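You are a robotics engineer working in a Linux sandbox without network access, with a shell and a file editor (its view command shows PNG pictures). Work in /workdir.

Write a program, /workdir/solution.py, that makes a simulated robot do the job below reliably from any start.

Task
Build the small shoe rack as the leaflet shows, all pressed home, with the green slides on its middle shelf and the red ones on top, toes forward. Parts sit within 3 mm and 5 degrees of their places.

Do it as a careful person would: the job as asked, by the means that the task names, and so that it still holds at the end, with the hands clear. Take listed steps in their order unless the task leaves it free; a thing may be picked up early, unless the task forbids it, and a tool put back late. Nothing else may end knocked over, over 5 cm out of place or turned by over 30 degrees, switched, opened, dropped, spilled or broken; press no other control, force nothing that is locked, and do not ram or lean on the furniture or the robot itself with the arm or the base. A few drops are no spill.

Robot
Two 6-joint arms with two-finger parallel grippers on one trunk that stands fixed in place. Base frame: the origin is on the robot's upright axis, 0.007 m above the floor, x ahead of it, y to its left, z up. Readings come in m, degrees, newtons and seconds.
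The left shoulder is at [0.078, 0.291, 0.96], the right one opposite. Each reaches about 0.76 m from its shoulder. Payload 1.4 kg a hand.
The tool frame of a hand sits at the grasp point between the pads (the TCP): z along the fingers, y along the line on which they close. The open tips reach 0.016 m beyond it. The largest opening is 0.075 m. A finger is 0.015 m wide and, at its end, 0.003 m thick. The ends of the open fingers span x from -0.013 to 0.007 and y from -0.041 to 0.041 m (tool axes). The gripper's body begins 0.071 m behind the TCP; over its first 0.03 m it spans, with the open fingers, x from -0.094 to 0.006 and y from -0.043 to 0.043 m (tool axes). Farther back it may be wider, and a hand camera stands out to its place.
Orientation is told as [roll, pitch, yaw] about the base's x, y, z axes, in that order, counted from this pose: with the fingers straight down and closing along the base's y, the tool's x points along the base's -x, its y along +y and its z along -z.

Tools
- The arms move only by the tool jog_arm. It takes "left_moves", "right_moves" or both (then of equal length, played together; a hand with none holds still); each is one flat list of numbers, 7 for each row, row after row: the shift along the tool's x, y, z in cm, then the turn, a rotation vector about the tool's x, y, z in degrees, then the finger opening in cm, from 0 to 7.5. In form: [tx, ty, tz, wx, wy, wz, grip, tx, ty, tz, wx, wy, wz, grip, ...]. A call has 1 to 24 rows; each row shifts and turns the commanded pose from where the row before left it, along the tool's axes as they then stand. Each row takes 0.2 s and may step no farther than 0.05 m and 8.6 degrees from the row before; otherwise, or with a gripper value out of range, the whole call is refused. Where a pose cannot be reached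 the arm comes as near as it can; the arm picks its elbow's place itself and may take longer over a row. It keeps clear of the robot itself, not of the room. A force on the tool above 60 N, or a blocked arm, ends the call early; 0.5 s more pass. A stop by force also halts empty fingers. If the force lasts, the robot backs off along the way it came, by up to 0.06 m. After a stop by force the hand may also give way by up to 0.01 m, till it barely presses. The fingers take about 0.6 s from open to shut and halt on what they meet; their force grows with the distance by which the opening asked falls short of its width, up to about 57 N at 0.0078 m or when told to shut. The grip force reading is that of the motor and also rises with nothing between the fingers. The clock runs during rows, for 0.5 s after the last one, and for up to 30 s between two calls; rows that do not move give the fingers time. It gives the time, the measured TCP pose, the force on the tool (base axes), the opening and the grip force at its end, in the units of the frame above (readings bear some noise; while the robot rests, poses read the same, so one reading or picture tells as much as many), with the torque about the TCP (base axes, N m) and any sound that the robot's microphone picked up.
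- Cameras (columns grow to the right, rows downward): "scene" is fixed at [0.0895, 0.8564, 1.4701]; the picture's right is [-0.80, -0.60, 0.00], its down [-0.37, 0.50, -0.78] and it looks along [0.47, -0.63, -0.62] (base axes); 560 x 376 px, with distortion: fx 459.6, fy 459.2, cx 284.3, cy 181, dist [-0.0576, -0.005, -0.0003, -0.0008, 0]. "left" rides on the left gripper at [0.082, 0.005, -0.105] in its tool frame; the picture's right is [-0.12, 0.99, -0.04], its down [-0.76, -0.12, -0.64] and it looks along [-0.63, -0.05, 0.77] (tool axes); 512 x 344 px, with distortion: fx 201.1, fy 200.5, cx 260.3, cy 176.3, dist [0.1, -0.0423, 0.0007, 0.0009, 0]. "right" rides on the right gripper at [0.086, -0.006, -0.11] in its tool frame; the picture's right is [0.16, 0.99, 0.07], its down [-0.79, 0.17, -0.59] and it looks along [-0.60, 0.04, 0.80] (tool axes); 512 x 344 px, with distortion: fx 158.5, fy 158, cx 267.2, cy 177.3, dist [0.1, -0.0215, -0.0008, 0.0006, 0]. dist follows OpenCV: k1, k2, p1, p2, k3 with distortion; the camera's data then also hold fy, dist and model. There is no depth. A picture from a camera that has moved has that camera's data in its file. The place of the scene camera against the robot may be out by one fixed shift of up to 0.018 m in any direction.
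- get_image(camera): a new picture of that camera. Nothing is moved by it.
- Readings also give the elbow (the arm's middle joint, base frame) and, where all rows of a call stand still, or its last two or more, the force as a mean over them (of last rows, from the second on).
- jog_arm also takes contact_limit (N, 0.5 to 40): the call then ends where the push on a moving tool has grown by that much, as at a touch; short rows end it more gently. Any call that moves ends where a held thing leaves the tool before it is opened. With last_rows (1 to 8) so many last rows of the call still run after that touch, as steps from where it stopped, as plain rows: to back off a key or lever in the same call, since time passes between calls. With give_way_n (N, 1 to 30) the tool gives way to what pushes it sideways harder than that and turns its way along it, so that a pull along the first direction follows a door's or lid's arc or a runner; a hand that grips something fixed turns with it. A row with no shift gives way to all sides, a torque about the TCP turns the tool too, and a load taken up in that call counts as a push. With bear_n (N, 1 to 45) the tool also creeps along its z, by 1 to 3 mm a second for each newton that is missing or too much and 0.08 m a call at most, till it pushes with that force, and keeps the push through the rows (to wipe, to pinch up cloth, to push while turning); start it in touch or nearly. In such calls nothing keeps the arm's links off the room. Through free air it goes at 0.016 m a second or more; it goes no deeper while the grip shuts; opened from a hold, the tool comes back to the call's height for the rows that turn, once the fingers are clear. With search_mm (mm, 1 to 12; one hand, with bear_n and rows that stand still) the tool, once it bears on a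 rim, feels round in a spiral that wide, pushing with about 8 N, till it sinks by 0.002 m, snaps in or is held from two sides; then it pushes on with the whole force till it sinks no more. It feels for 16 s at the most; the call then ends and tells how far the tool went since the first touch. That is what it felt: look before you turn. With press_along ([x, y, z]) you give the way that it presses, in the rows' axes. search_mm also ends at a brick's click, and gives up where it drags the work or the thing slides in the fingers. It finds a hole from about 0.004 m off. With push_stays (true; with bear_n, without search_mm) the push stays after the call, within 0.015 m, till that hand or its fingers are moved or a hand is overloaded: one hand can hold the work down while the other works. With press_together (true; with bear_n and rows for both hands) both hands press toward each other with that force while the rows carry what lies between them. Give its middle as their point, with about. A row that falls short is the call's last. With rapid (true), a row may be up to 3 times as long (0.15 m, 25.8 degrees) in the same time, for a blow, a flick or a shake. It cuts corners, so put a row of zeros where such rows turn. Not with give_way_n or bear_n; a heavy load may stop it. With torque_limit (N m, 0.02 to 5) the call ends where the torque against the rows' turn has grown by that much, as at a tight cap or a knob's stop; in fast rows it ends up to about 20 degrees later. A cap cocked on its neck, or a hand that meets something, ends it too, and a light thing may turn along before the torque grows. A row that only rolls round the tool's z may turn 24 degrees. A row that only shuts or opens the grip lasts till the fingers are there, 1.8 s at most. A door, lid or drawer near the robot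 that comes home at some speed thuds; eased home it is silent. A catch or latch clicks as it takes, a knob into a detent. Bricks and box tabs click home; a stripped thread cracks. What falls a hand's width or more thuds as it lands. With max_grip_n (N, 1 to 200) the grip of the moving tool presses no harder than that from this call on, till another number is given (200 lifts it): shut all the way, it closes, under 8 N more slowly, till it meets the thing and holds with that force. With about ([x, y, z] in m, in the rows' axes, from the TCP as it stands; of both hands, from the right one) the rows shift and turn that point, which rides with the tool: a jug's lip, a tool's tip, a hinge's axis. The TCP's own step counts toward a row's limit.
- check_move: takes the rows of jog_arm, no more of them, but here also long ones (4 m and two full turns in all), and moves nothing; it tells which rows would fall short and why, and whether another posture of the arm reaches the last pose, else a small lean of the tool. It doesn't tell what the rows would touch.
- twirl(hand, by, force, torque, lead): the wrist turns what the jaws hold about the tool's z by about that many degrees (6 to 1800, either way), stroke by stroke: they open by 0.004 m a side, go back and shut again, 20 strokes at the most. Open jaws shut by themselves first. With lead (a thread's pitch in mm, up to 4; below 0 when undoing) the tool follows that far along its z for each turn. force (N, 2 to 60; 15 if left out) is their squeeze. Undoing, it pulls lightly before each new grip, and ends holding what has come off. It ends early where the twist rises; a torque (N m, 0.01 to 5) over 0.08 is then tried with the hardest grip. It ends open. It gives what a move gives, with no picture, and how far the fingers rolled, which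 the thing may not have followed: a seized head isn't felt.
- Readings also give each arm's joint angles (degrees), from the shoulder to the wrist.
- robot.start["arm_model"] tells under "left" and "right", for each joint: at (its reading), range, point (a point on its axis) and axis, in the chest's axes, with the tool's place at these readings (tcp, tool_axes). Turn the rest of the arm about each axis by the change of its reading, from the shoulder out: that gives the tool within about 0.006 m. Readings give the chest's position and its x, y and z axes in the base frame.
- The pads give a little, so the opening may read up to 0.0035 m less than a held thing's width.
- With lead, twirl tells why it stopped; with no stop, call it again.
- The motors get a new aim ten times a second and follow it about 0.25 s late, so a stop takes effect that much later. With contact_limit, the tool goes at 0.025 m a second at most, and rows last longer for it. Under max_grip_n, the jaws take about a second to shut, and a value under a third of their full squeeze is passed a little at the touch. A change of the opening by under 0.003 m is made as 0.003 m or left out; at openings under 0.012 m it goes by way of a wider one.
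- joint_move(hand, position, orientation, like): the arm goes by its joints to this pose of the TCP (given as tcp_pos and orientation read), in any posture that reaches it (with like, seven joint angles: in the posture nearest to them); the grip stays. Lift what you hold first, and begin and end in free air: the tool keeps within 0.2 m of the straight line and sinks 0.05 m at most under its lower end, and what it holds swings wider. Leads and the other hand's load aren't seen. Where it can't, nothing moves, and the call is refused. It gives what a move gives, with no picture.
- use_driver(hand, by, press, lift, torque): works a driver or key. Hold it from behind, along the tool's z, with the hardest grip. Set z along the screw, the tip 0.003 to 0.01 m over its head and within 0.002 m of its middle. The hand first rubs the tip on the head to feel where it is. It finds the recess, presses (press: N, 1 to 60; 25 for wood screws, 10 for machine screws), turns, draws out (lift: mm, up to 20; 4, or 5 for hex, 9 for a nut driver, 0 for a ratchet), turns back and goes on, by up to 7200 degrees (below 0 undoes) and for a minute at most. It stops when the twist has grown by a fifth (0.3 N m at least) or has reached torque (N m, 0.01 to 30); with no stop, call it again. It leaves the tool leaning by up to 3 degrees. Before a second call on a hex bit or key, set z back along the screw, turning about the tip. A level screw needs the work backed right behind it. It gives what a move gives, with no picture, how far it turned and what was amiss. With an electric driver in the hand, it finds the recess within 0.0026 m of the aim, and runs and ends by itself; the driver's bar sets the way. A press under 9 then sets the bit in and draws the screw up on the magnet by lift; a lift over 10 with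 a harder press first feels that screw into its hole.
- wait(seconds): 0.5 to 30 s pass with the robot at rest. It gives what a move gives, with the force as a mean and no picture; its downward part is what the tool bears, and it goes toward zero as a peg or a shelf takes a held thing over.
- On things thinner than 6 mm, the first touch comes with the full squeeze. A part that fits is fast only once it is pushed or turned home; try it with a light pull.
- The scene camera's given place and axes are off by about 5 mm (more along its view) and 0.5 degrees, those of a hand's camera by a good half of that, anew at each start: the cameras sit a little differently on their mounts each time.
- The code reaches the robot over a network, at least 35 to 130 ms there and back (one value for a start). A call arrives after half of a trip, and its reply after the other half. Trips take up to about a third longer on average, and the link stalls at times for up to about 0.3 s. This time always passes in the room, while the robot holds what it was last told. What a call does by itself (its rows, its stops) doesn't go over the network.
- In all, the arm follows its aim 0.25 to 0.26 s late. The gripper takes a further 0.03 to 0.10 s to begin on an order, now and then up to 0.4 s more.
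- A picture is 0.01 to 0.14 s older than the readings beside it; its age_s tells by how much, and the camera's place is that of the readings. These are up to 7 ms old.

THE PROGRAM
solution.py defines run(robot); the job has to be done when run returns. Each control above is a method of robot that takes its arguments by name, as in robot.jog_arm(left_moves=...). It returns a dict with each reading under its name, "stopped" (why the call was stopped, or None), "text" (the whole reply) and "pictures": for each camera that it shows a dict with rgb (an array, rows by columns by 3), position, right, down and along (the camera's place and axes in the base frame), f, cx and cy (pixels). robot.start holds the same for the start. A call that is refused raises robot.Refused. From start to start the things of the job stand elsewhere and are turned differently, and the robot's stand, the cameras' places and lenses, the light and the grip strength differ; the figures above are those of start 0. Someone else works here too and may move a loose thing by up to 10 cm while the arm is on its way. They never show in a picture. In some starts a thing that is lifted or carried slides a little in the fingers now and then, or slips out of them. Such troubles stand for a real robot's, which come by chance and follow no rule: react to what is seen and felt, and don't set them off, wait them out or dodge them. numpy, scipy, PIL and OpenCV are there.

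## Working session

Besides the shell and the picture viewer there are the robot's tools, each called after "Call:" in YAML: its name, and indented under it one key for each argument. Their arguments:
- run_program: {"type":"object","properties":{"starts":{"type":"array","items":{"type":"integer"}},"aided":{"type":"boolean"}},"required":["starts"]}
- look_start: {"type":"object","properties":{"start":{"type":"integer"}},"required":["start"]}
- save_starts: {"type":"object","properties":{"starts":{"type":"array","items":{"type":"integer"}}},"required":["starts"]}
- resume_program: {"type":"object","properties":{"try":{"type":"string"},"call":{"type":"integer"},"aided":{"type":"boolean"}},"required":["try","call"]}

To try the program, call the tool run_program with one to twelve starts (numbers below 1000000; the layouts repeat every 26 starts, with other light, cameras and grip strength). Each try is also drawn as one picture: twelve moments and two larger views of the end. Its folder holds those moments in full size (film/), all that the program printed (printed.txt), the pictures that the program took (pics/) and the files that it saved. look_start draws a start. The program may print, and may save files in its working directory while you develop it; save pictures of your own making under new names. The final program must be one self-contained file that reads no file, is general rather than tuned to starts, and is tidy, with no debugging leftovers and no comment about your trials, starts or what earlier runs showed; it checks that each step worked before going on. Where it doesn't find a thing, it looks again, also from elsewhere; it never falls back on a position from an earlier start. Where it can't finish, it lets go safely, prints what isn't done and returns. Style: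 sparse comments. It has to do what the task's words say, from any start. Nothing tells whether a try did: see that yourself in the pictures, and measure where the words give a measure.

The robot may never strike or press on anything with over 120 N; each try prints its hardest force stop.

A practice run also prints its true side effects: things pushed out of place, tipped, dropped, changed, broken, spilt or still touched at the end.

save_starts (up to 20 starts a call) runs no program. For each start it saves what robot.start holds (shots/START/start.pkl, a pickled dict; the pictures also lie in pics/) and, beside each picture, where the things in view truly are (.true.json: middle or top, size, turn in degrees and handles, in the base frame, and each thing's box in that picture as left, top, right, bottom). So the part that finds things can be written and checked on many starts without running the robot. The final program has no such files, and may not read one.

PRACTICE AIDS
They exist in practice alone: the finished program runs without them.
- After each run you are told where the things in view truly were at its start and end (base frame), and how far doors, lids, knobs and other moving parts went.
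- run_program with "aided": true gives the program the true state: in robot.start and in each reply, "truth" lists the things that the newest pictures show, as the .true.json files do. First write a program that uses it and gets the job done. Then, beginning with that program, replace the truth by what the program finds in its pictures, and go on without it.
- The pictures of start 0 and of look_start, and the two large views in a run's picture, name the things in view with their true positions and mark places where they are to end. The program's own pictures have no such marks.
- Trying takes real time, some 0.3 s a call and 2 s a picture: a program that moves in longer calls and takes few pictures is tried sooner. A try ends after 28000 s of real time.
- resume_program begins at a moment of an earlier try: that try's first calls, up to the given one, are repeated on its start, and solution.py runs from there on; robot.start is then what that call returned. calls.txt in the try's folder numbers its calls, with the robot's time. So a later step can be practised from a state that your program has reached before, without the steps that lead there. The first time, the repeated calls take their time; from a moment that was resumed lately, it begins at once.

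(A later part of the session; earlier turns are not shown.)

```bash
cd /workdir && sed -n 108,124p runs/064_start36/log.txt | cut -c1-200; sed -n 238,256p runs/064_start36/log.txt | cut -c1-200; cat sheet.py ps.py off.py
```

```text
[  189 #146]   view 69 scene cr0(591,1.00,0.0) bl1(215,0.98,0.0) BL3(374,0.87,0.1) gr4(135,0.96,0.1) gr5(70,0.99,0.1) re6(102,0.85,0.1) re7(38,0.93,0.1)
[  189 #146]   view 70 left cr0(479,1.00,0.6) bl1(464,0.99,0.2) pi2(401,1.00,0.8) BL3(523,0.92,0.3) gr4(99,0.98,0.3) gr5(69,0.97,0.3) re6(121,0.91,0.3)
[  189 #146]   view 71 right 
[  189 #146] > hunt tube11 
[  189 #146] hunt 0.7809948539053289 [0.3772 0.1212 0.7695] 88.97961459255312
[  189 #146] > watch left  
[  205 #148]   view 72 left bl1(418,0.95,1.1)
[  210 #149] > watch right  
[  214 #151]   view 73 right bl1(404,0.97,1.2)
[  218 #152] hunt 0.6925983165274138 [0.3767 0.1228 0.7694] 90.09224230410008
[  218 #152] > take left tube11 tilt 78
[  235 #155]   view 74 left bl1(384,1.00,2.0) cr0(82,0.95,0.8) tu11(64,0.86,4.8)
[  235 #155]   view 75 scene bl1(136,0.93,0.2) cr0(591,1.00,0.2)
[  235 #155] TROUBLE the tube has moved
[  235 #155] > draw_back
[  238 #157] > review
[  244 #162]   view 76 scene cr0(591,1.00,0.1) bl1(467,1.00,0.1) !pi2(0,0.00,0.0) !pi2(0,0.00,0.0) BL3(322,0.83,0.1) gr4(135,0.96,0.2) gr5(47,0.98,0.4) re6(104,0.87,0.2) re7(58,0.87,0.4)
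[  533 #308]   view 163 right 
[  533 #308] > hunt tube11 
[  533 #308] hunt 0.7768870796034238 [0.3706 0.1185 0.7711] 89.00248762942502
[  533 #308] > watch left  
[  551 #310]   view 164 left bl1(415,0.98,1.1)
[  554 #311] > watch right  
[  558 #313]   view 165 right bl1(555,0.98,0.4)
[  561 #314] hunt 0.8060471135376887 [0.3701 0.1183 0.7714] 89.61741474988861
[  561 #314] > take left tube11 tilt 78
[  580 #317]   view 166 left bl1(386,1.00,0.6) !tu11(82,0.60,2.7) tu11(84,0.61,2.7)
[  580 #317]   view 167 scene bl1(142,0.95,0.3) cr0(591,1.00,0.1)
[  582 #320]   view 168 left bl1(378,1.00,0.6) tu11(83,0.70,0.8)
[  582 #320]   view 169 scene bl1(115,0.90,0.3) cr0(591,1.00,0.1)
[  585 #320] ROBOT stopped in row 8 (left hand): the force on the tool passed its limit at 66 N (the readings are from after the stop); the commanded pose is now the measured one []
[  585 #321] TROUBLE a move ended early: stopped in row 8 (left hand): the force on the tool passed its limit at 66 N (the readings are from after the stop); the commanded pose is now the measured one
[  585 #321] > draw_back
[  590 #325] > review
[  596 #330]   view 170 scene cr0(591,1.00,0.1) bl1(468,1.00,0.1) pi2(71,1.00,0.2) BL3(317,0.83,0.1) gr4(135,0.97,0.2) gr5(47,1.00,0.2) re6(100,0.83,0.1) re7(58,0.85,0.3)
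[  596 #330]   view 171 left bl1(580,1.00,0.7) cr0(469,1.00,0.2) pi2(371,0.99,0.6) BL3(348,0.91,0.4) gr4(114,0.94,0.4) gr5(75,1.00,0.4)
import sys,cv2,numpy as np,glob
ims=[];cols=2;W=800
for a in sys.argv[1:]:
    if a.startswith('c='): cols=int(a[2:]);W=1600//cols
    elif 'start' in a: d='runs/'+a
    else: ims.append(cv2.imread('%s/o%03d.jpg'%(d,int(a))))
ims=[cv2.resize(i,(W,W*344//512),interpolation=cv2.INTER_AREA) for i in ims];ims+=[ims[0]*0]*(-len(ims)%cols)
cv2.imwrite('v/a.png',np.vstack([np.hstack(ims[i:i+cols]) for i in range(0,len(ims),cols)]))
"""ps.py run t0 t1 [cams] [cols]: the program's pictures between two times"""
import sys,glob,cv2,numpy as np
d='runs/'+sys.argv[1];a,b=map(float,sys.argv[2:4]);cams=sys.argv[4] if len(sys.argv)>4 else 'left right scene';c=int(sys.argv[5]) if len(sys.argv)>5 else 5
G=[(int(l.split()[0]),float(l.split()[1])) for l in open(d+'/calls.txt') if 'get_image' in l]
F=[f for f in sorted(glob.glob(d+'/pics/*.png'),key=lambda f:int(f.split('/')[-1].split('_')[0])) if '/000_' not in f]
print(len(G),len(F));ims=[];W=1600//c
for (n,t),f in zip(G,F):
    cam=f.split('_')[-1][:-4]
    if a<=t<=b and cam in cams:
        im=cv2.imread(f);im=cv2.resize(im if cam=='scene' else im[::-1,::-1],(W,W*344//512),interpolation=cv2.INTER_AREA)
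        cv2.putText(im,'%d %ds %s'%(n,t,cam[0]),(3,14),0,.5,(0,255,255),1);ims.append(im)
ims+=[ims[0]*0]*(-len(ims)%c)
cv2.imwrite('v/a.png',np.vstack([np.hstack(ims[i:i+c]) for i in range(0,len(ims),c)]))
"""Offline replay helpers."""
import os,sys
os.environ['MODS']='kin shapes cam world arms hunt eyes plan job devhooks';os.environ['OMP_NUM_THREADS']=os.environ['OPENBLAS_NUM_THREADS']='1'
exec(open('/workdir/dev.py').read())
def log(*a,uv=None):
    if uv: uv[0].uv=uv[1]
    else: print(*a)
def job_of(run):
    F=sorted(glob.glob(f'runs/{run}/c[0-9s]*.pkl'));c=pickle.load(open(F[0],'rb')) if F else dict(start=start(int(run.split('start')[1])))
    j=Job(type('R',(),dict(start=c['start'])))
    for h in SIDE: j.world.mask_hand(j.world.lens[h])
    return j
def at_view(j,run,n):
    d=pickle.load(open(f'runs/{run}/v{n:03d}.pkl','rb'));set_state(j.world,d['state']);v=j.world.view(d['cam'],d['pic']);v.truth=d['truth'];return v
def overlay(w,v,things=None,k=2,fits=()):
    im=cv2.resize(v.rgb,None,fx=k,fy=k,interpolation=cv2.INTER_CUBIC)
    for t in (w.known() if things is None else things):
        T=scaled(inv(w.camera(v.camera))@w.place(t),1/w.size);uv,ok=v.project(apply(T,t.shape.edges(inv(T)[:3,3])[:,:3]))
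        for u in uv[ok]: cv2.circle(im,tuple(int(a) for a in (u+.5)*k),0 if k<3 else 1,(255,0,255),-1)
    for f in fits:
        if f and f.count:
            for u,m in zip(f.uv,f.met): cv2.circle(im,tuple(int(a) for a in (u+.5)*k),1,(0,255,0) if m else (255,0,0),-1)
    cv2.drawContours(im,[c*k for c in cv2.findContours(v.mask,cv2.RETR_LIST,cv2.CHAIN_APPROX_SIMPLE)[0]],-1,(255,255,0))
    return im if v.camera=='scene' else im[::-1,::-1]
def crop(w,v,th,size=400,extra=None,fit=None):
    T=scaled(inv(w.camera(v.camera))@w.place(th),1/w.size);uv,ok=v.project(apply(T,th.shape.edges(inv(T)[:3,3])[:,:3]))
    c=((uv.min(0)+uv.max(0))/2);r=np.ptp(uv,axis=0).max()*.62;k=size/2/r
    im=cv2.warpAffine(v.rgb,np.array([[k,0,size/2-k*c[0]],[0,k,size/2-k*c[1]]]),(size,size),flags=cv2.INTER_CUBIC)
    im=np.uint8(255*(im/255)**.7)
    if fit is None:
        for u in uv[ok]: cv2.circle(im,tuple(int(round(a)) for a in (u-c)*k+size/2),1,(255,0,255),-1)
    elif fit and fit.count:
        for u,m in zip(fit.uv,fit.met): cv2.circle(im,tuple(int(round(a)) for a in (u-c)*k+size/2),1,(0,0,255) if m else (255,0,255),-1)
    return im if v.camera=='scene' else im[::-1,::-1]
def tile(ims,c=4):
    ims=list(ims)+[ims[0]*0]*(-len(ims)%c);cv2.imwrite('v/a.png',np.vstack([np.hstack(ims[i:i+c]) for i in range(0,len(ims),c)])[...,::-1])
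def tour_view(j,d):
    set_state(j.world,d['state']);v=j.world.view(d['cam'],d['pic']);v.truth=d['truth'];return v
```

```bash
cd /workdir && python sheet.py 064_start36 72 73 74 168
```

```text
(no output)
```

View /workdir/v/a.png

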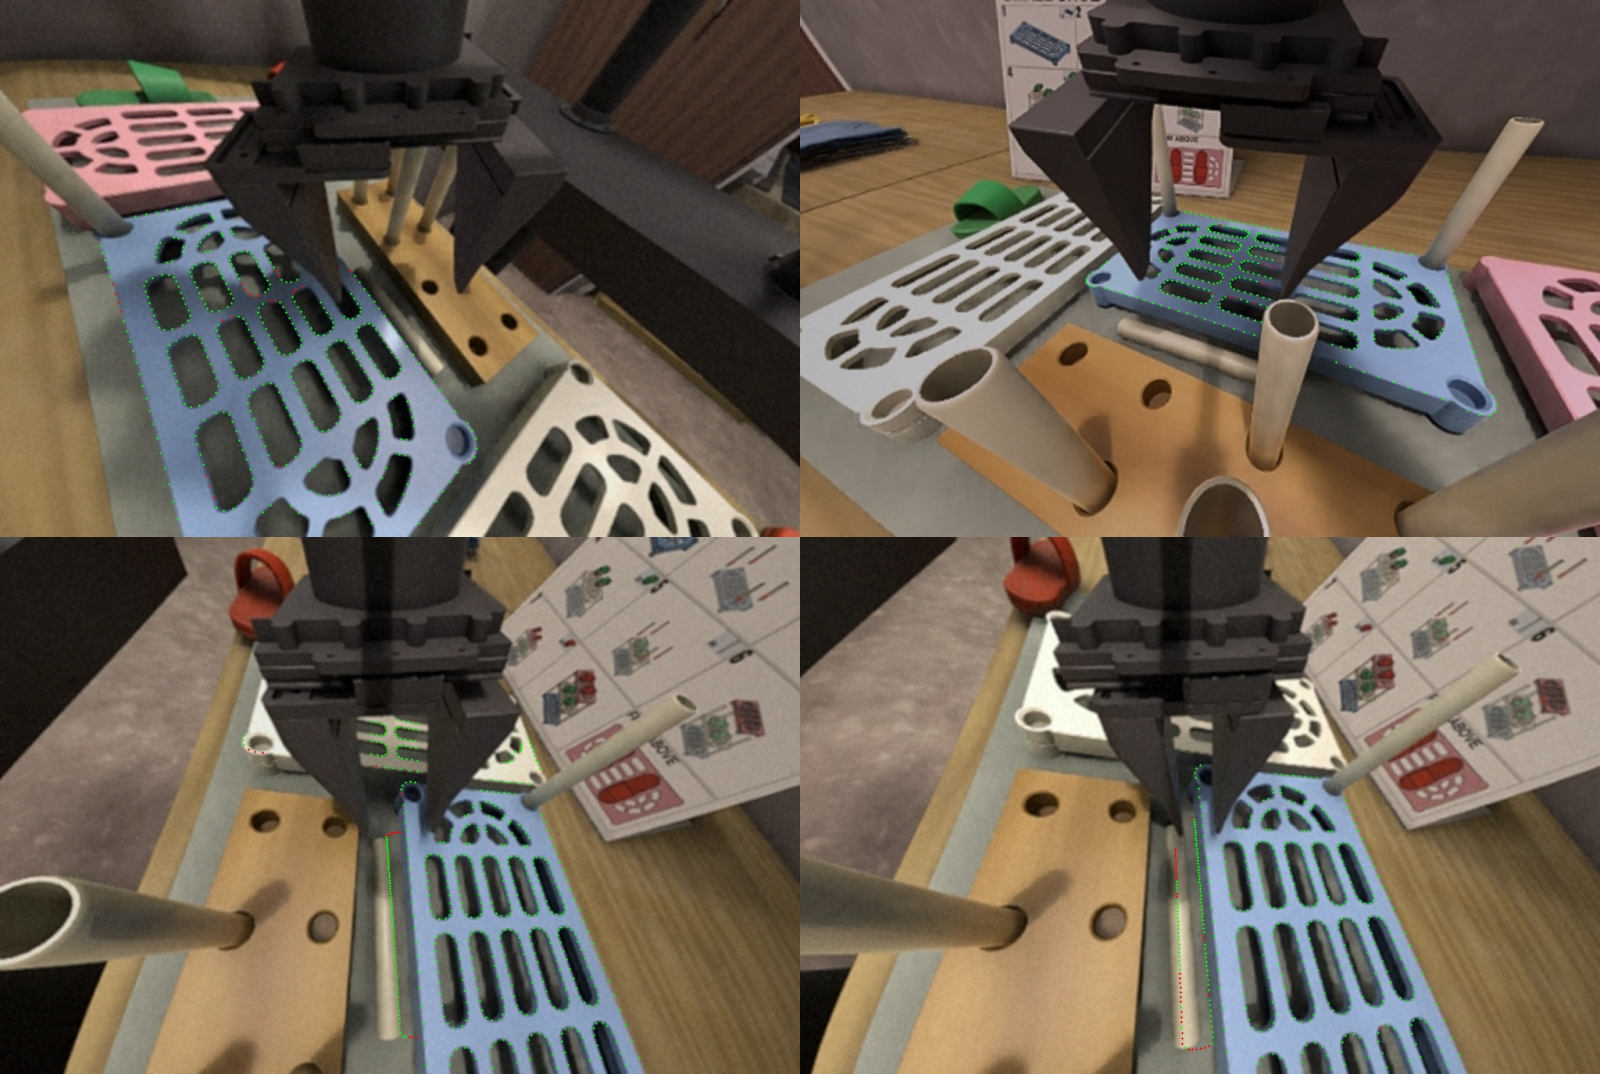

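```bash
cd /workdir && for d in runs/06[0124]_*; do echo "== $d $(ls $d/v*.pkl 2>/dev/null | wc -l)"; grep -A12 "\] hunt " $d/log.txt | grep -E "hunt 0|take .* tube|view .*tu[0-9]|grip miss|TROUBLE" | cut -c1-130 | head -9; done; cat t51.py; sed -n 1,106p src/devhooks.py
```

```text
== runs/060_start0 0
[  747 #570] hunt 0.5412408627848374 [ 0.458  -0.0461  0.8061] 2.3140140335891783
[  777 #576] hunt 0.476048254585278 [ 0.4578 -0.0458  0.8061] 2.5341434608355544
[  777 #576] > take right tube12 tilt 36
[  797 #579]   view 286 right bl1(463,0.89,0.6) cr2(146,0.83,0.4) pi0(72,0.96,0.2) tu12(90,0.88,1.1)
[  799 #582]   view 288 right bl1(465,0.91,0.7) pi0(65,0.89,0.4) tu12(111,0.93,0.7)
[  802 #585]   view 290 right bl1(463,0.91,0.9) !cr2(61,0.60,1.3) tu12(117,0.93,1.2)
[  802 #585] grip miss [ 1.1 -1.4  2.4] [ 0.01  0.57 -0.04] nudge 0.0 40.0
[  811 #590]   view 292 right bl1(270,0.93,0.2) cr2(122,0.82,0.8) pi0(382,1.00,1.1) tu12(79,0.92,0.8)
[  813 #592]   view 293 right bl1(142,0.88,0.6) cr2(124,0.84,0.7) pi0(286,1.00,0.2) tu12(72,0.85,0.7)
== runs/060_start1 677
[  860 #665] hunt 0.26301249786378433 [0.5192 0.1059 0.7745] 93.04144332939615
[  889 #671] hunt 0.2216508065255796 [ 0.5136 -0.0808  0.9073] 87.16620815604178
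[  925 #677] hunt 0.21204707964072306 [ 0.454  -0.0726  0.8268] 6.611623264930772
[  964 #683] hunt 0.20849072448729075 [ 0.4937 -0.06    0.9058] 82.81989504934432
[ 1007 #689] hunt 0.2190159386242356 [ 0.5726 -0.3806  0.7509] 89.02349954334508
[ 1051 #695] > take right tube9 tilt 78
[ 1054 #698]   view 347 right pi2(302,0.96,1.4) !tu9(48,0.42,1.8) !tu9(49,0.43,1.9) !tu9(63,0.74,4.3) !tu9(64,0.72,2.6)
[ 1054 #698]   view 348 scene bl1(350,0.96,0.1) cr0(192,0.97,0.1) pi2(115,0.99,0.2) !tu9(31,0.60,2.9) !tu9(31,0.60,2.9) !tu9(31,0.
[ 1054 #698] TROUBLE the tube isn't seen where it should be
== runs/060_start2 0
[  104 #67] hunt 0.437640275616415 [0.437  0.0143 0.7899] 90.95877719372365
[  138 #73] hunt 0.4099529591780525 [0.4402 0.0137 0.7907] 91.34504660624116
[  138 #73] > take right tube14 tilt 102
[  159 #76]   view 36 right bl1(307,0.99,1.7) cr0(395,0.99,0.5) pi2(186,0.98,0.5) tu14(85,0.89,1.2)
[  159 #76]   view 37 scene bl1(428,0.98,0.1) cr0(592,1.00,0.1) pi2(424,1.00,0.1) tu14(96,0.97,1.4)
[  162 #79]   view 38 right bl1(217,0.98,1.3) cr0(342,0.97,0.4) pi2(74,0.96,1.0) tu14(56,0.90,0.5)
[  162 #79]   view 39 scene bl1(376,0.97,0.2) cr0(592,1.00,0.0) pi2(434,1.00,0.1) tu14(73,0.96,0.6)
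[  164 #82]   view 41 scene bl1(359,0.98,0.6) cr0(592,1.00,0.1) pi2(378,0.99,0.1) tu14(43,0.64,0.7)
[  164 #82] grip miss [-1.2  0.3 -0.8] [-0.31  0.02  0.03] nudge 0.0 22.2
== runs/060_start3 0
[  662 #498] hunt 0.2772015546054673 [0.3997 0.137  0.842 ] 1.1278619481297258
[  690 #504] hunt 0.31299010636547453 [0.401  0.1364 0.8398] 4.112218524888646
[  690 #504] > take left tube13 tilt 42
[  710 #507]   view 249 left bl1(227,0.85,0.9) cr0(72,0.90,1.4) pi2(255,0.99,0.5) tu13(68,0.78,0.9)
[  712 #510]   view 251 left bl1(262,0.85,0.6) pi2(239,0.92,0.4) tu13(96,0.89,1.0)
[  714 #513]   view 253 left bl1(339,0.87,1.8) cr0(54,0.84,0.5) pi2(192,0.95,1.0) tu13(107,0.92,1.0)
[  714 #513] grip miss [1.1 1.3 0.3] [-0.08 -0.33 -0.17] nudge 0.0 40.0
[  722 #517]   view 255 left cr0(97,0.96,0.8) pi2(220,0.99,0.6) tu13(88,0.95,1.1)
[  725 #519]   view 256 left tu13(93,1.00,0.5)
== runs/060_start4 0
[  265 #198] hunt 0.33285992000226766 [0.4621 0.0616 0.8232] 3.3344374671077617
[  294 #204] hunt 0.34707901709300704 [0.4636 0.0652 0.8232] 3.6141763890633944
[  294 #204] > take left tube12 tilt 18
[  315 #207]   view 99 left bl1(473,0.99,0.3) cr2(235,0.96,0.5) pi0(528,0.99,0.4) tu12(45,0.87,0.6)
[  315 #207]   view 100 scene bl1(563,0.99,0.0) cr2(185,1.00,0.1) pi0(592,1.00,0.1) tu12(51,0.93,1.3)
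[  317 #210]   view 101 left bl1(401,1.00,0.4) cr2(201,0.97,0.3) pi0(458,0.99,0.4) tu12(51,0.96,0.5)
[  317 #210]   view 102 scene bl1(545,0.99,0.1) cr2(166,1.00,0.1) pi0(592,1.00,0.1) tu12(37,1.00,0.5)
[  319 #213]   view 103 left bl1(260,0.99,0.4) cr2(131,0.97,0.4) pi0(276,0.97,0.4) tu12(47,0.94,0.4)
[  319 #213] grip miss [ 0.2  0.  -0.1] [-0.24 -0.15 -0.09] nudge 0.0 40.0
== runs/060_start5 0
[  867 #664] hunt 0.381936840169944 [ 0.3712 -0.1671  0.7801] 106.91306998787293
[  899 #670] hunt 0.423754365018001 [ 0.372  -0.1637  0.7797] 108.03490035656704
[  899 #670] > take right tube9 tilt 150
[  918 #673]   view 337 right bl0(240,0.92,1.0) !cr1(49,0.55,0.1) pi2(236,0.93,1.2) tu9(44,0.92,2.3)
[  918 #673]   view 338 scene bl0(132,0.99,0.1) cr1(258,0.98,0.2) pi2(294,0.94,0.1) tu9(116,0.97,0.3)
[  920 #676]   view 339 right bl0(174,0.89,0.7) !cr1(42,0.56,0.8) pi2(290,0.92,1.3) tu9(27,0.75,0.6)
[  920 #676]   view 340 scene bl0(131,0.98,0.1) cr1(259,0.99,0.2) pi2(286,0.95,0.2) tu9(118,0.99,0.1)
[  923 #679]   view 341 right !cr1(0,0.00,0.0) !pi2(130,0.39,1.7) !tu9(13,0.42,1.9)
[  923 #679]   view 342 scene bl0(133,0.99,0.1) cr1(254,0.97,0.1) !pi2(25,0.11,0.1) tu9(73,0.64,0.7)
== runs/060_start6 0
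[  185 #140] hunt 0.5750817671121049 [0.3192 0.1485 0.7895] 89.35423135995174
[  216 #146] hunt 0.5934259067036946 [0.3176 0.1481 0.7891] 89.42970956401741
[  216 #146] > take left tube12 tilt 96
[  235 #149]   view 72 left bl2(317,0.98,1.3) cr0(474,0.96,0.6) pi1(189,0.98,0.3) tu12(132,0.96,1.1)
[  235 #149]   view 73 scene bl2(108,0.96,0.3) cr0(592,1.00,0.1) pi1(85,1.00,0.1) tu12(126,0.99,1.2)
[  237 #152]   view 74 left bl2(304,1.00,0.8) cr0(474,0.96,0.7) pi1(142,0.95,0.5) tu12(111,0.94,0.5)
[  237 #152]   view 75 scene bl2(105,0.92,0.2) cr0(592,1.00,0.1) pi1(107,0.98,0.1) tu12(126,1.00,0.5)
[  240 #155]   view 76 left bl2(246,0.99,0.5) cr0(395,0.95,0.6) tu12(85,0.96,0.6)
[  240 #155]   view 77 scene bl2(77,0.91,0.2) cr0(592,1.00,0.2) pi1(178,0.97,0.1) tu12(106,0.99,0.3)
== runs/060_start7 0
[  149 #99] hunt 0.5641716587620202 [0.3481 0.0549 0.7753] 103.75784682423888
[  178 #105] hunt 0.6043017322529025 [0.3487 0.0544 0.7754] 104.04459949132216
[  178 #105] > take right tube8 tilt 78
[  199 #108]   view 51 right cr1(531,1.00,1.1) tu8(136,1.00,0.6)
[  201 #111]   view 53 right cr1(510,0.99,2.4) tu8(112,0.98,1.4)
[  204 #114]   view 55 right cr1(429,1.00,2.1) tu8(85,1.00,0.9)
[  204 #114] grip miss [ 2.2 -0.3 -2. ] [ 0.89  1.51 -0.66] nudge 0.0 19.8
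[  212 #119]   view 57 right cr1(383,0.95,2.7) tu8(68,0.83,0.9)
[  214 #121]   view 58 right cr1(381,0.99,1.6) tu8(77,0.95,1.2)
== runs/060_start8 245
[  603 #486] hunt 0.7556192023595879 [0.3628 0.2467 0.7985] 89.79664190470426
== runs/060_start9 307
[  669 #504] hunt 0.49662528888761615 [ 0.3654 -0.0107  0.7615] 90.45681510781726
[  699 #510] hunt 0.5504797454344036 [ 0.3654 -0.0109  0.7611] 90.56129342381988
[  699 #510] > take right tube14 tilt 36
[  720 #513]   view 253 right bl2(111,0.98,1.0) cr1(101,0.94,1.2) pi0(305,0.94,0.4) BL3(89,0.71,0.4) tu14(51,0.75,0.8)
[  720 #513]   view 254 scene bl2(192,0.91,0.1) cr1(93,0.94,0.1) pi0(592,1.00,0.1) BL3(219,0.98,0.4) tu14(90,0.96,0.9)
[  723 #516]   view 255 right bl2(221,0.92,0.7) pi0(257,0.99,0.4) BL3(165,0.81,0.6) tu14(64,0.71,0.8)
[  723 #516]   view 256 scene bl2(163,0.93,0.1) cr1(95,0.95,0.1) pi0(592,1.00,0.1) BL3(194,0.98,0.2) tu14(68,1.00,0.5)
[  726 #519]   view 257 right bl2(254,0.93,0.9) pi0(189,0.92,0.3) BL3(192,0.87,0.6) tu14(85,0.89,0.6)
[  726 #519]   view 258 scene bl2(144,0.94,0.1) cr1(96,0.95,0.1) pi0(592,1.00,0.1) BL3(167,0.98,0.3) tu14(42,1.00,0.1)
== runs/061_start9 22
== runs/062_start9 117
[  865 #625] hunt 0.479837478398102 [ 0.3647 -0.0105  0.7613] 89.28300065531944
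[  894 #631] hunt 0.4957447554875536 [ 0.3643 -0.0116  0.7611] 89.82589008336112
[  894 #631] > take left tube12 tilt 102
[  913 #634]   view 34 left bl2(174,0.82,1.8) tu12(100,0.97,1.0)
[  913 #634]   view 35 scene bl2(387,0.95,0.0) cr1(180,0.98,0.1) pi0(592,1.00,0.1) tu12(108,0.92,1.0)
[  916 #637]   view 36 left bl2(192,0.89,0.9) tu12(93,0.99,1.1)
[  916 #637]   view 37 scene bl2(389,0.96,0.1) cr1(181,0.98,0.1) pi0(592,1.00,0.0) tu12(104,0.91,0.6)
[  918 #640]   view 38 left bl2(206,0.93,0.6) tu12(72,0.87,1.4)
[  918 #640]   view 39 scene bl2(380,0.95,0.2) cr1(180,0.98,0.2) pi0(592,1.00,0.0) tu12(69,0.78,0.7)
== runs/064_start34 439
[  641 #518] hunt 0.4442009016541196 [0.4066 0.1991 0.7945] 86.60047184847531
[  669 #524] hunt 0.5651251469006366 [0.4063 0.1983 0.7941] 87.29291948953835
[  669 #524] > take left tube14 tilt 72
[  688 #527]   view 257 left bl1(100,0.72,0.7) pi0(334,1.00,0.6) tu14(133,0.96,0.6)
[  688 #527]   view 258 scene bl1(319,0.94,0.2) pi0(476,0.97,0.2) tu14(128,0.94,2.3)
[  690 #530]   view 259 left bl1(115,0.82,1.1) pi0(318,1.00,1.2) tu14(125,0.91,0.9)
[  690 #530]   view 260 scene bl1(321,0.94,0.1) pi0(419,0.95,0.1) tu14(109,0.92,0.9)
[  693 #533]   view 261 left bl1(87,0.98,0.4) pi0(266,0.97,0.6) tu14(119,0.89,0.7)
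[  693 #533]   view 262 scene bl1(241,0.95,0.1) pi0(322,0.96,0.3) tu14(92,1.00,0.5)
== runs/064_start36 213
[  189 #146] hunt 0.7809948539053289 [0.3772 0.1212 0.7695] 88.97961459255312
[  218 #152] hunt 0.6925983165274138 [0.3767 0.1228 0.7694] 90.09224230410008
[  218 #152] > take left tube11 tilt 78
[  235 #155]   view 74 left bl1(384,1.00,2.0) cr0(82,0.95,0.8) tu11(64,0.86,4.8)
[  235 #155] TROUBLE the tube has moved
[  273 #185] hunt 0.773646674101546 [0.3718 0.1199 0.7688] 89.7244504898376
[  302 #191] hunt 0.6834355338292463 [0.3716 0.1181 0.7705] 89.07984282980394
[  302 #191] > take left tube11 tilt 72
[  321 #194]   view 96 left bl1(405,1.00,1.0) tu11(80,0.62,2.3)
== runs/064_start37 454
[  617 #501] hunt 0.6103458082306493 [ 0.3809 -0.0537  0.7855] 91.73376234019783
[  648 #507] hunt 0.6413476827428097 [ 0.3807 -0.053   0.7859] 91.69837614320828
[  648 #507] > take left tube8 tilt 72
[  669 #510]   view 253 left bl1(274,0.88,0.9) pi2(447,0.98,1.3) tu8(106,0.99,0.8)
[  671 #513]   view 255 left bl1(228,0.91,0.5) pi2(286,0.96,0.9) tu8(99,0.99,0.4)
[  674 #516]   view 257 left bl1(166,0.92,0.6) pi2(108,0.94,0.3) tu8(71,0.91,0.7)
[  674 #516] grip miss [-0.5  2.3 -0.3] [-0.16  0.03 -0.38] nudge 0.0 28.5
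== runs/064_start38 533
[  677 #537] hunt 0.4388039708194319 [ 0.417  -0.0595  0.8213] 3.0822000838306933
[  708 #543] hunt 0.44730756968805807 [ 0.4161 -0.0584  0.8212] 1.6861342777561317
[  708 #543] > take right tube13 tilt 60
[  728 #546]   view 269 right bl1(301,0.88,0.9) cr2(138,0.82,1.3) tu13(46,0.96,0.7)
[  730 #549]   view 271 right bl1(391,0.91,0.6) !cr2(112,0.54,1.0) pi0(98,0.97,0.4) tu13(103,0.98,0.7)
[  733 #552]   view 273 right bl1(355,0.90,1.2) !cr2(27,0.30,0.1) pi0(114,0.95,0.5) tu13(78,0.99,1.4)
[  733 #552] grip miss [ 2.  -1.6 -0.3] [ 0.4  -0.1  -0.12] nudge 0.0 21.6
[  743 #557]   view 275 right bl1(400,0.88,0.5) cr2(66,0.85,0.9) tu13(88,0.91,1.9)
[  745 #559]   view 276 right cr2(83,0.92,1.2) tu13(93,0.96,0.5)
== runs/064_start39 505
[   87 #64] hunt 0.5611980764692501 [0.3413 0.181  0.7647] 90.99707350492274
[  114 #70] hunt 0.5468777453037871 [0.3393 0.1807 0.7642] 92.7640661976375
[  114 #70] > take right tube15 tilt 84
[  134 #74]   view 36 right tu15(90,0.87,1.3)
[  134 #74]   view 37 scene bl1(563,0.95,0.1) cr2(592,1.00,0.1) pi0(586,1.00,0.2) tu15(99,0.99,2.1)
[  136 #77]   view 38 right tu15(85,0.91,1.4)
[  136 #77]   view 39 scene bl1(563,0.95,0.1) cr2(592,1.00,0.1) pi0(586,1.00,0.2) tu15(93,1.00,0.5)
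[  139 #80]   view 40 right tu15(69,0.85,1.8)
[  139 #80]   view 41 scene bl1(562,0.95,0.1) cr2(592,1.00,0.1) pi0(586,1.00,0.2) tu15(94,1.00,0.3)
== runs/064_start40 447
[  188 #142] hunt 0.37072436194308234 [ 0.4496 -0.1631  0.8228] 0.9209636521695612
[  215 #148] hunt 0.42567242961796053 [ 0.4497 -0.1626  0.8228] 1.2867738181029154
[  215 #148] > take right tube10 tilt 18
[  232 #151]   view 72 right bl1(485,1.00,0.6) cr2(450,0.98,0.7) pi0(464,0.99,0.2) tu10(74,0.87,1.3)
[  232 #151]   view 73 scene bl1(542,0.99,0.1) cr2(169,0.93,0.1) pi0(591,1.00,0.2) tu10(86,0.95,0.5)
[  234 #154]   view 74 right bl1(418,0.99,1.3) cr2(416,0.98,0.4) pi0(395,0.99,0.5) tu10(84,0.88,0.5)
[  234 #154]   view 75 scene bl1(517,0.98,0.1) cr2(117,0.96,0.1) pi0(592,1.00,0.2) tu10(78,0.99,0.3)
[  236 #157]   view 76 right bl1(298,1.00,0.8) cr2(371,0.98,0.4) pi0(239,0.98,0.5) tu10(95,0.90,0.6)
[  236 #157]   view 77 scene bl1(463,0.94,0.0) cr2(113,0.97,0.1) pi0(592,1.00,0.1) tu10(52,0.96,0.5)
== runs/064_start41 486
[  522 #406] hunt 0.33696906860145237 [0.4254 0.1081 0.7543] 88.68989436877699
[  549 #412] hunt 0.3504767495418042 [0.4274 0.1107 0.7548] 88.45229069621276
[  549 #412] > take left tube10 tilt 54
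[  569 #415]   view 214 scene bl1(309,0.97,0.1) cr2(186,1.00,0.1) pi0(592,1.00,0.1) BL3(262,0.97,0.3) tu10(75,1.00,0.1)
[  571 #418]   view 216 scene bl1(300,0.96,0.1) cr2(183,0.99,0.1) pi0(592,1.00,0.1) BL3(243,0.98,0.5) tu10(63,1.00,0.2)
[  574 #421]   view 218 scene bl1(268,0.97,0.1) cr2(196,0.98,0.1) pi0(583,1.00,0.1) BL3(217,0.96,0.5) tu10(34,1.00,0.3)
[  574 #421] grip miss [ 0.2 -1.6  0.2] [ 0.11  0.16 -0.13] nudge 0.0 40.0
[  581 #425]   view 219 left cr2(95,0.99,1.0) tu10(88,0.97,1.8)
[  583 #427]   view 220 left tu10(88,0.97,0.5)
== runs/064_start42 488
[  145 #106] hunt 0.15702755454143963 [0.4316 0.2138 0.7894] 93.5971055334055
[  172 #112] hunt 0.13433491535077494 [0.3825 0.0025 0.7837] 90.64788221946895
[  172 #112] > take right tube12 tilt 18
[  190 #115]   view 55 right bl0(387,0.97,1.5) cr2(419,1.00,0.4) BL3(245,0.71,0.7) tu12(63,0.90,1.2)
[  190 #115]   view 56 scene bl0(566,0.99,0.0) cr2(531,0.99,0.1) pi1(170,0.99,0.2) BL3(310,0.82,0.1) tu12(67,0.84,0.3)
[  192 #118]   view 57 right bl0(396,0.98,0.4) cr2(386,1.00,0.3) BL3(285,0.81,0.5) tu12(67,0.88,0.5)
[  192 #118]   view 58 scene bl0(551,0.99,0.0) cr2(531,0.99,0.1) pi1(153,0.99,0.1) BL3(266,0.78,0.2) tu12(67,0.85,0.3)
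[  195 #121]   view 59 right bl0(403,0.99,0.6) cr2(309,1.00,0.5) BL3(279,0.85,0.6) tu12(80,0.94,0.5)
[  195 #121]   view 60 scene bl0(539,0.99,0.1) cr2(531,0.99,0.1) pi1(137,0.99,0.1) BL3(258,0.83,0.2) tu12(60,0.91,0.3)
exec(open('off.py').read())
import tracemalloc
run='060_start9';j=job_of(run);w=j.world;F=sorted(glob.glob(f'runs/{run}/v*.pkl'));n=int(F[-1][-7:-4])
v=at_view(j,run,n);tube=w.fallen()[0];T=w.place(tube)
print(n,v.camera,apply(inv(w.place(w.shelves[0])@w.facing(w.shelves[0]))@T,np.outer([0,1],UP)*TUBE_LENGTH*w.size),apply(inv(w.place(w.block))@T,np.outer([0,1],UP)*TUBE_LENGTH*w.size),SHELF.boxes*w.size,BLOCK.boxes*w.size,w.roofed(tube))
for m in (1,.6,.3,0):
    print(m,[j.planner.rate_grips(h,tube,T,j.planner.grips(tube,h),margin=m).min().round(1) for h in SIDE])
ims=[overlay(w,v,[tube])]
def peak(name,f):
    tracemalloc.start();r=f();print(name,[x>>20 for x in tracemalloc.get_traced_memory()]);tracemalloc.stop();return r
new=peak('sight',lambda:[Sighting(w,u,w.camera(u.camera)) for k in range(n-18,n+1) for u in [at_view(j,run,k)]])
peak('hunt',lambda:TubeHunt(w,new[:9],new).best())
peak('vantage',lambda:j.eyes.vantage('left',[w.shelves[0],tube],apply(T,np.outer([0,1],UP)*.1)))
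peak('relay',lambda:j.planner.relay(w.slides[3],w.within(w.shelves[1],j.berth(w.shelves[1],1))))
peak('search',lambda:w.search(v,w.slides[3],j.eyes.ways(w.slides[3])))
tile(ims,1)


# ---- dev only
import sys, pickle, time, traceback, copy
np.set_printoptions(precision=4, suppress=True, linewidth=200)
LOG = dict(t=0.0, n=0, truth=[], views=[], calls=[], moves=[])
def log(*a, uv=None):
    if uv: uv[0].uv = uv[1]; return
    if a[0] != '  view': flush()
    print('[%5.0f #%d]' % (LOG['t'], len(LOG['calls'])), *a, file=open('log.txt', 'a'))
def mm(v): return (np.asarray(v) * 1000).round(1)
def pd(T): d = untwist(T); return '%s %s' % (mm(d[:3]), np.degrees(d[3:]).round(2))
class Spy:
    def __init__(s, r): s.r = r; s.start = r.start; s.Refused = r.Refused; LOG['truth'] = r.start.get('truth') or []; 
    def jog_arm(s, **k):
        r = s.r.jog_arm(**k); LOG['t'] = r['time']
        ex = [l for l in r['text'].split('\n') if not l.startswith(('left_', 'right_', 'time', 'chest', 'stops so', 'stopped')) and 'joints allow' not in l]
        if ex or r['stopped']: log('ROBOT', r['stopped'], ex)
        LOG['calls'].append({a: b for a, b in r.items() if a not in ('pictures', 'truth', 'text')})
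        return r
    def joint_move(s, **k):
        try: r = s.r.joint_move(**k)
        except s.Refused as e: log('ROBOT refused', e); LOG['calls'].append(k); raise
        LOG['t'] = r['time']; LOG['calls'].append({a: b for a, b in r.items() if a not in ('pictures', 'truth', 'text')})
        if r['stopped']: log('ROBOT', r['stopped'])
        return r
    def get_image(s, **k):
        r = s.r.get_image(**k); LOG['truth'] = r.get('truth') or []; LOG['calls'].append(k); return r
def state(w):
    ix = lambda p: w.things.index(p) if isinstance(p, Thing) else p
    return dict(x=w.x.copy(), P=w.P.copy(), q=dict(w.q), width=dict(w.width), fences=list(w.fences), ground=getattr(w, 'ground', None), shelves=[ix(t) for t in w.shelves],
                things=[(t.name, t.colour, ix(t.parent), t.T, t.done) for t in w.things], girth=[t.girth for t in w.things])
def flush():
    for v in LOG['views']:
        im = cv2.resize(v.rgb, None, fx=2, fy=2, interpolation=cv2.INTER_CUBIC)
        for ok, f in v.drawn:
            for u, m in zip(f.uv, f.met): cv2.circle(im, tuple(int(a) for a in u * 2 + 1), 1, ((0, 255, 0) if ok else (255, 255, 0)) if m else (255, 0, 0), -1)
        cv2.imwrite('o%03d.jpg' % v.n, (im if v.camera == 'scene' else im[::-1, ::-1])[..., ::-1])
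        log('  view', v.n, v.camera, ' '.join(v.notes))
    LOG['views'] = []
def hook():
    ov, om, ol, os_, osend = World.view, World.match, World.locate, World.search, Arms.send
    def view(w, camera, picture):
        any(u.notes for u in LOG['views']) and flush(); v = ov(w, camera, picture); LOG['n'] += 1; v.n = LOG['n']; v.drawn = []; v.notes = []; LOG['views'].append(v)
        pickle.dump(dict(cam=camera, pic=picture, state=state(w), truth=LOG['truth'], t=LOG['t'], call=len(LOG['calls'])), open('v%03d.pkl' % v.n, 'wb'))
        return v
    def match(w, v, t): w.last = om(w, v, t); return w.last
    def locate(w, v, t, *a, **k):
        r = ol(w, v, t, *a, **k); f = w.last
        if f and hasattr(v, 'notes'):
            v.notes.append('%s%s%d(%d,%.2f,%.1f)' % ('' if r else '!', t.name[:2] if 'block' not in t.name else 'BL', w.things.index(t), f.count, f.share, getattr(f, 'surprise', 0)))
            if f.count: v.drawn.append((r, f))
        return r
    def search(w, v, t, *a, **k):
        r = os_(w, v, t, *a, **k)
        if hasattr(v, 'notes'):
            v.notes.append('S:%s%d=%s' % (t.name[:2], w.things.index(t), r and '%d,%.2f' % (t.fit.count, t.fit.share)))
            if r: v.drawn.append((r, t.fit))
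        return r
    def send(a, paths, *r, **k):
        flush(); a0, q0 = dict(a.aim), dict(a.world.q)
        try: osend(a, paths, *r, **k)
        finally: LOG['moves'] += [(h, sys._getframe(1).f_code.co_name, a0[h], q0[h], a.aim[h], a.world.q[h], np.array(p), a.force[h], LOG['t']) for h, p in paths.items()]
    World.view, World.match, World.locate, World.search, Arms.send = view, match, locate, search, send
def compare(w, truth):
    out = []
    for t in w.known():
        T = w.place(t); c = apply(T, t.shape.middle * w.size)
        o = [u for u in truth if t.name in u['name'] and ('block' in t.name) == ('block' in u['name'])]
        if o and t.shape is not TUBE:
            u = min(o, key=lambda u: length(c - u['centre']))
            out.append('%s %s %.1f' % (t.name[:3], mm(c - u['centre']).round(0), wrap(yaw_of(T) - u['yaw'], 360 if t.shape is SLIDE else 180)))
    return ' | '.join(out)

def set_state(w, d):
    th = lambda p: w.things[p] if isinstance(p, int) else p
    w.x, w.P, w.q, w.width, w.fences, w.ground = d['x'].copy(), d['P'].copy(), dict(d['q']), dict(d['width']), list(d['fences']), d['ground']
    w.shelves = [th(i) for i in d['shelves']]
    for t, (t.name, t.colour, p, t.T, t.done) in zip(w.things, d['things']): t.parent = th(p)
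    for t, g in zip(w.things, d.get('girth') or [SLIDE_WIDTH * w.size if t.shape is SLIDE else 0.016 for t in w.things]): t.girth = g
def checkpoint(job, name):
    a = job.arms; log('CHECKPOINT', name)
    pickle.dump(dict(state=state(job.world), arms={k: v for k, v in vars(a).items() if k not in ('robot', 'world', 'reply')}, start={k: v for k, v in a.robot.start.items() if k != 'truth'}, call=len(LOG['calls'])), open('c%s.pkl' % name, 'wb'))
def dev_job(robot):
    hook(); robot = Spy(robot)
    if 'RESUME' not in globals():
        job = Job(robot); job.eyes.survey(); flush()
        if robot.start.get('truth'): log(compare(job.world, robot.start['truth']), job.world.size)
        return job
    import base64, zlib
    c = pickle.loads(zlib.decompress(base64.b64decode(RESUME))); robot.start = c['start']; LOG['calls'] = [None] * c['call']
    job = Job(robot)
    for h in SIDE: job.world.mask_hand(job.world.lens[h])
    for d in c.get('first', []):
        set_state(job.world, d['state']); job.eyes.first_views.append((job.world.view(d['cam'], d['pic']), job.world.q.get(d['cam'])))
    set_state(job.world, c['state']); vars(job.arms).update(c['arms'])
    return job
def trace(cls, *names):
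    def wrap_(f, n):
        def g(s, *a, **k):
            flush(); log('>', n, *[x if isinstance(x, str) else '%s%d' % (x.name, s.world.things.index(x)) if isinstance(x, Thing) else 'tilt %.0f' % (180 - tilt_of(x.T)) if isinstance(x, Grip) else '' for x in a])
            return f(s, *a, **k)
        return g
    for n in names: setattr(cls, n, wrap_(getattr(cls, n), n))
def finish():
    flush(); pickle.dump(LOG['calls'], open('calls.pkl', 'wb')); pickle.dump(LOG['moves'], open('moves.pkl', 'wb')); import resource; print('cpu %.0f MB %d' % (time.process_time(), resource.getrusage(0).ru_maxrss // 1024))
```

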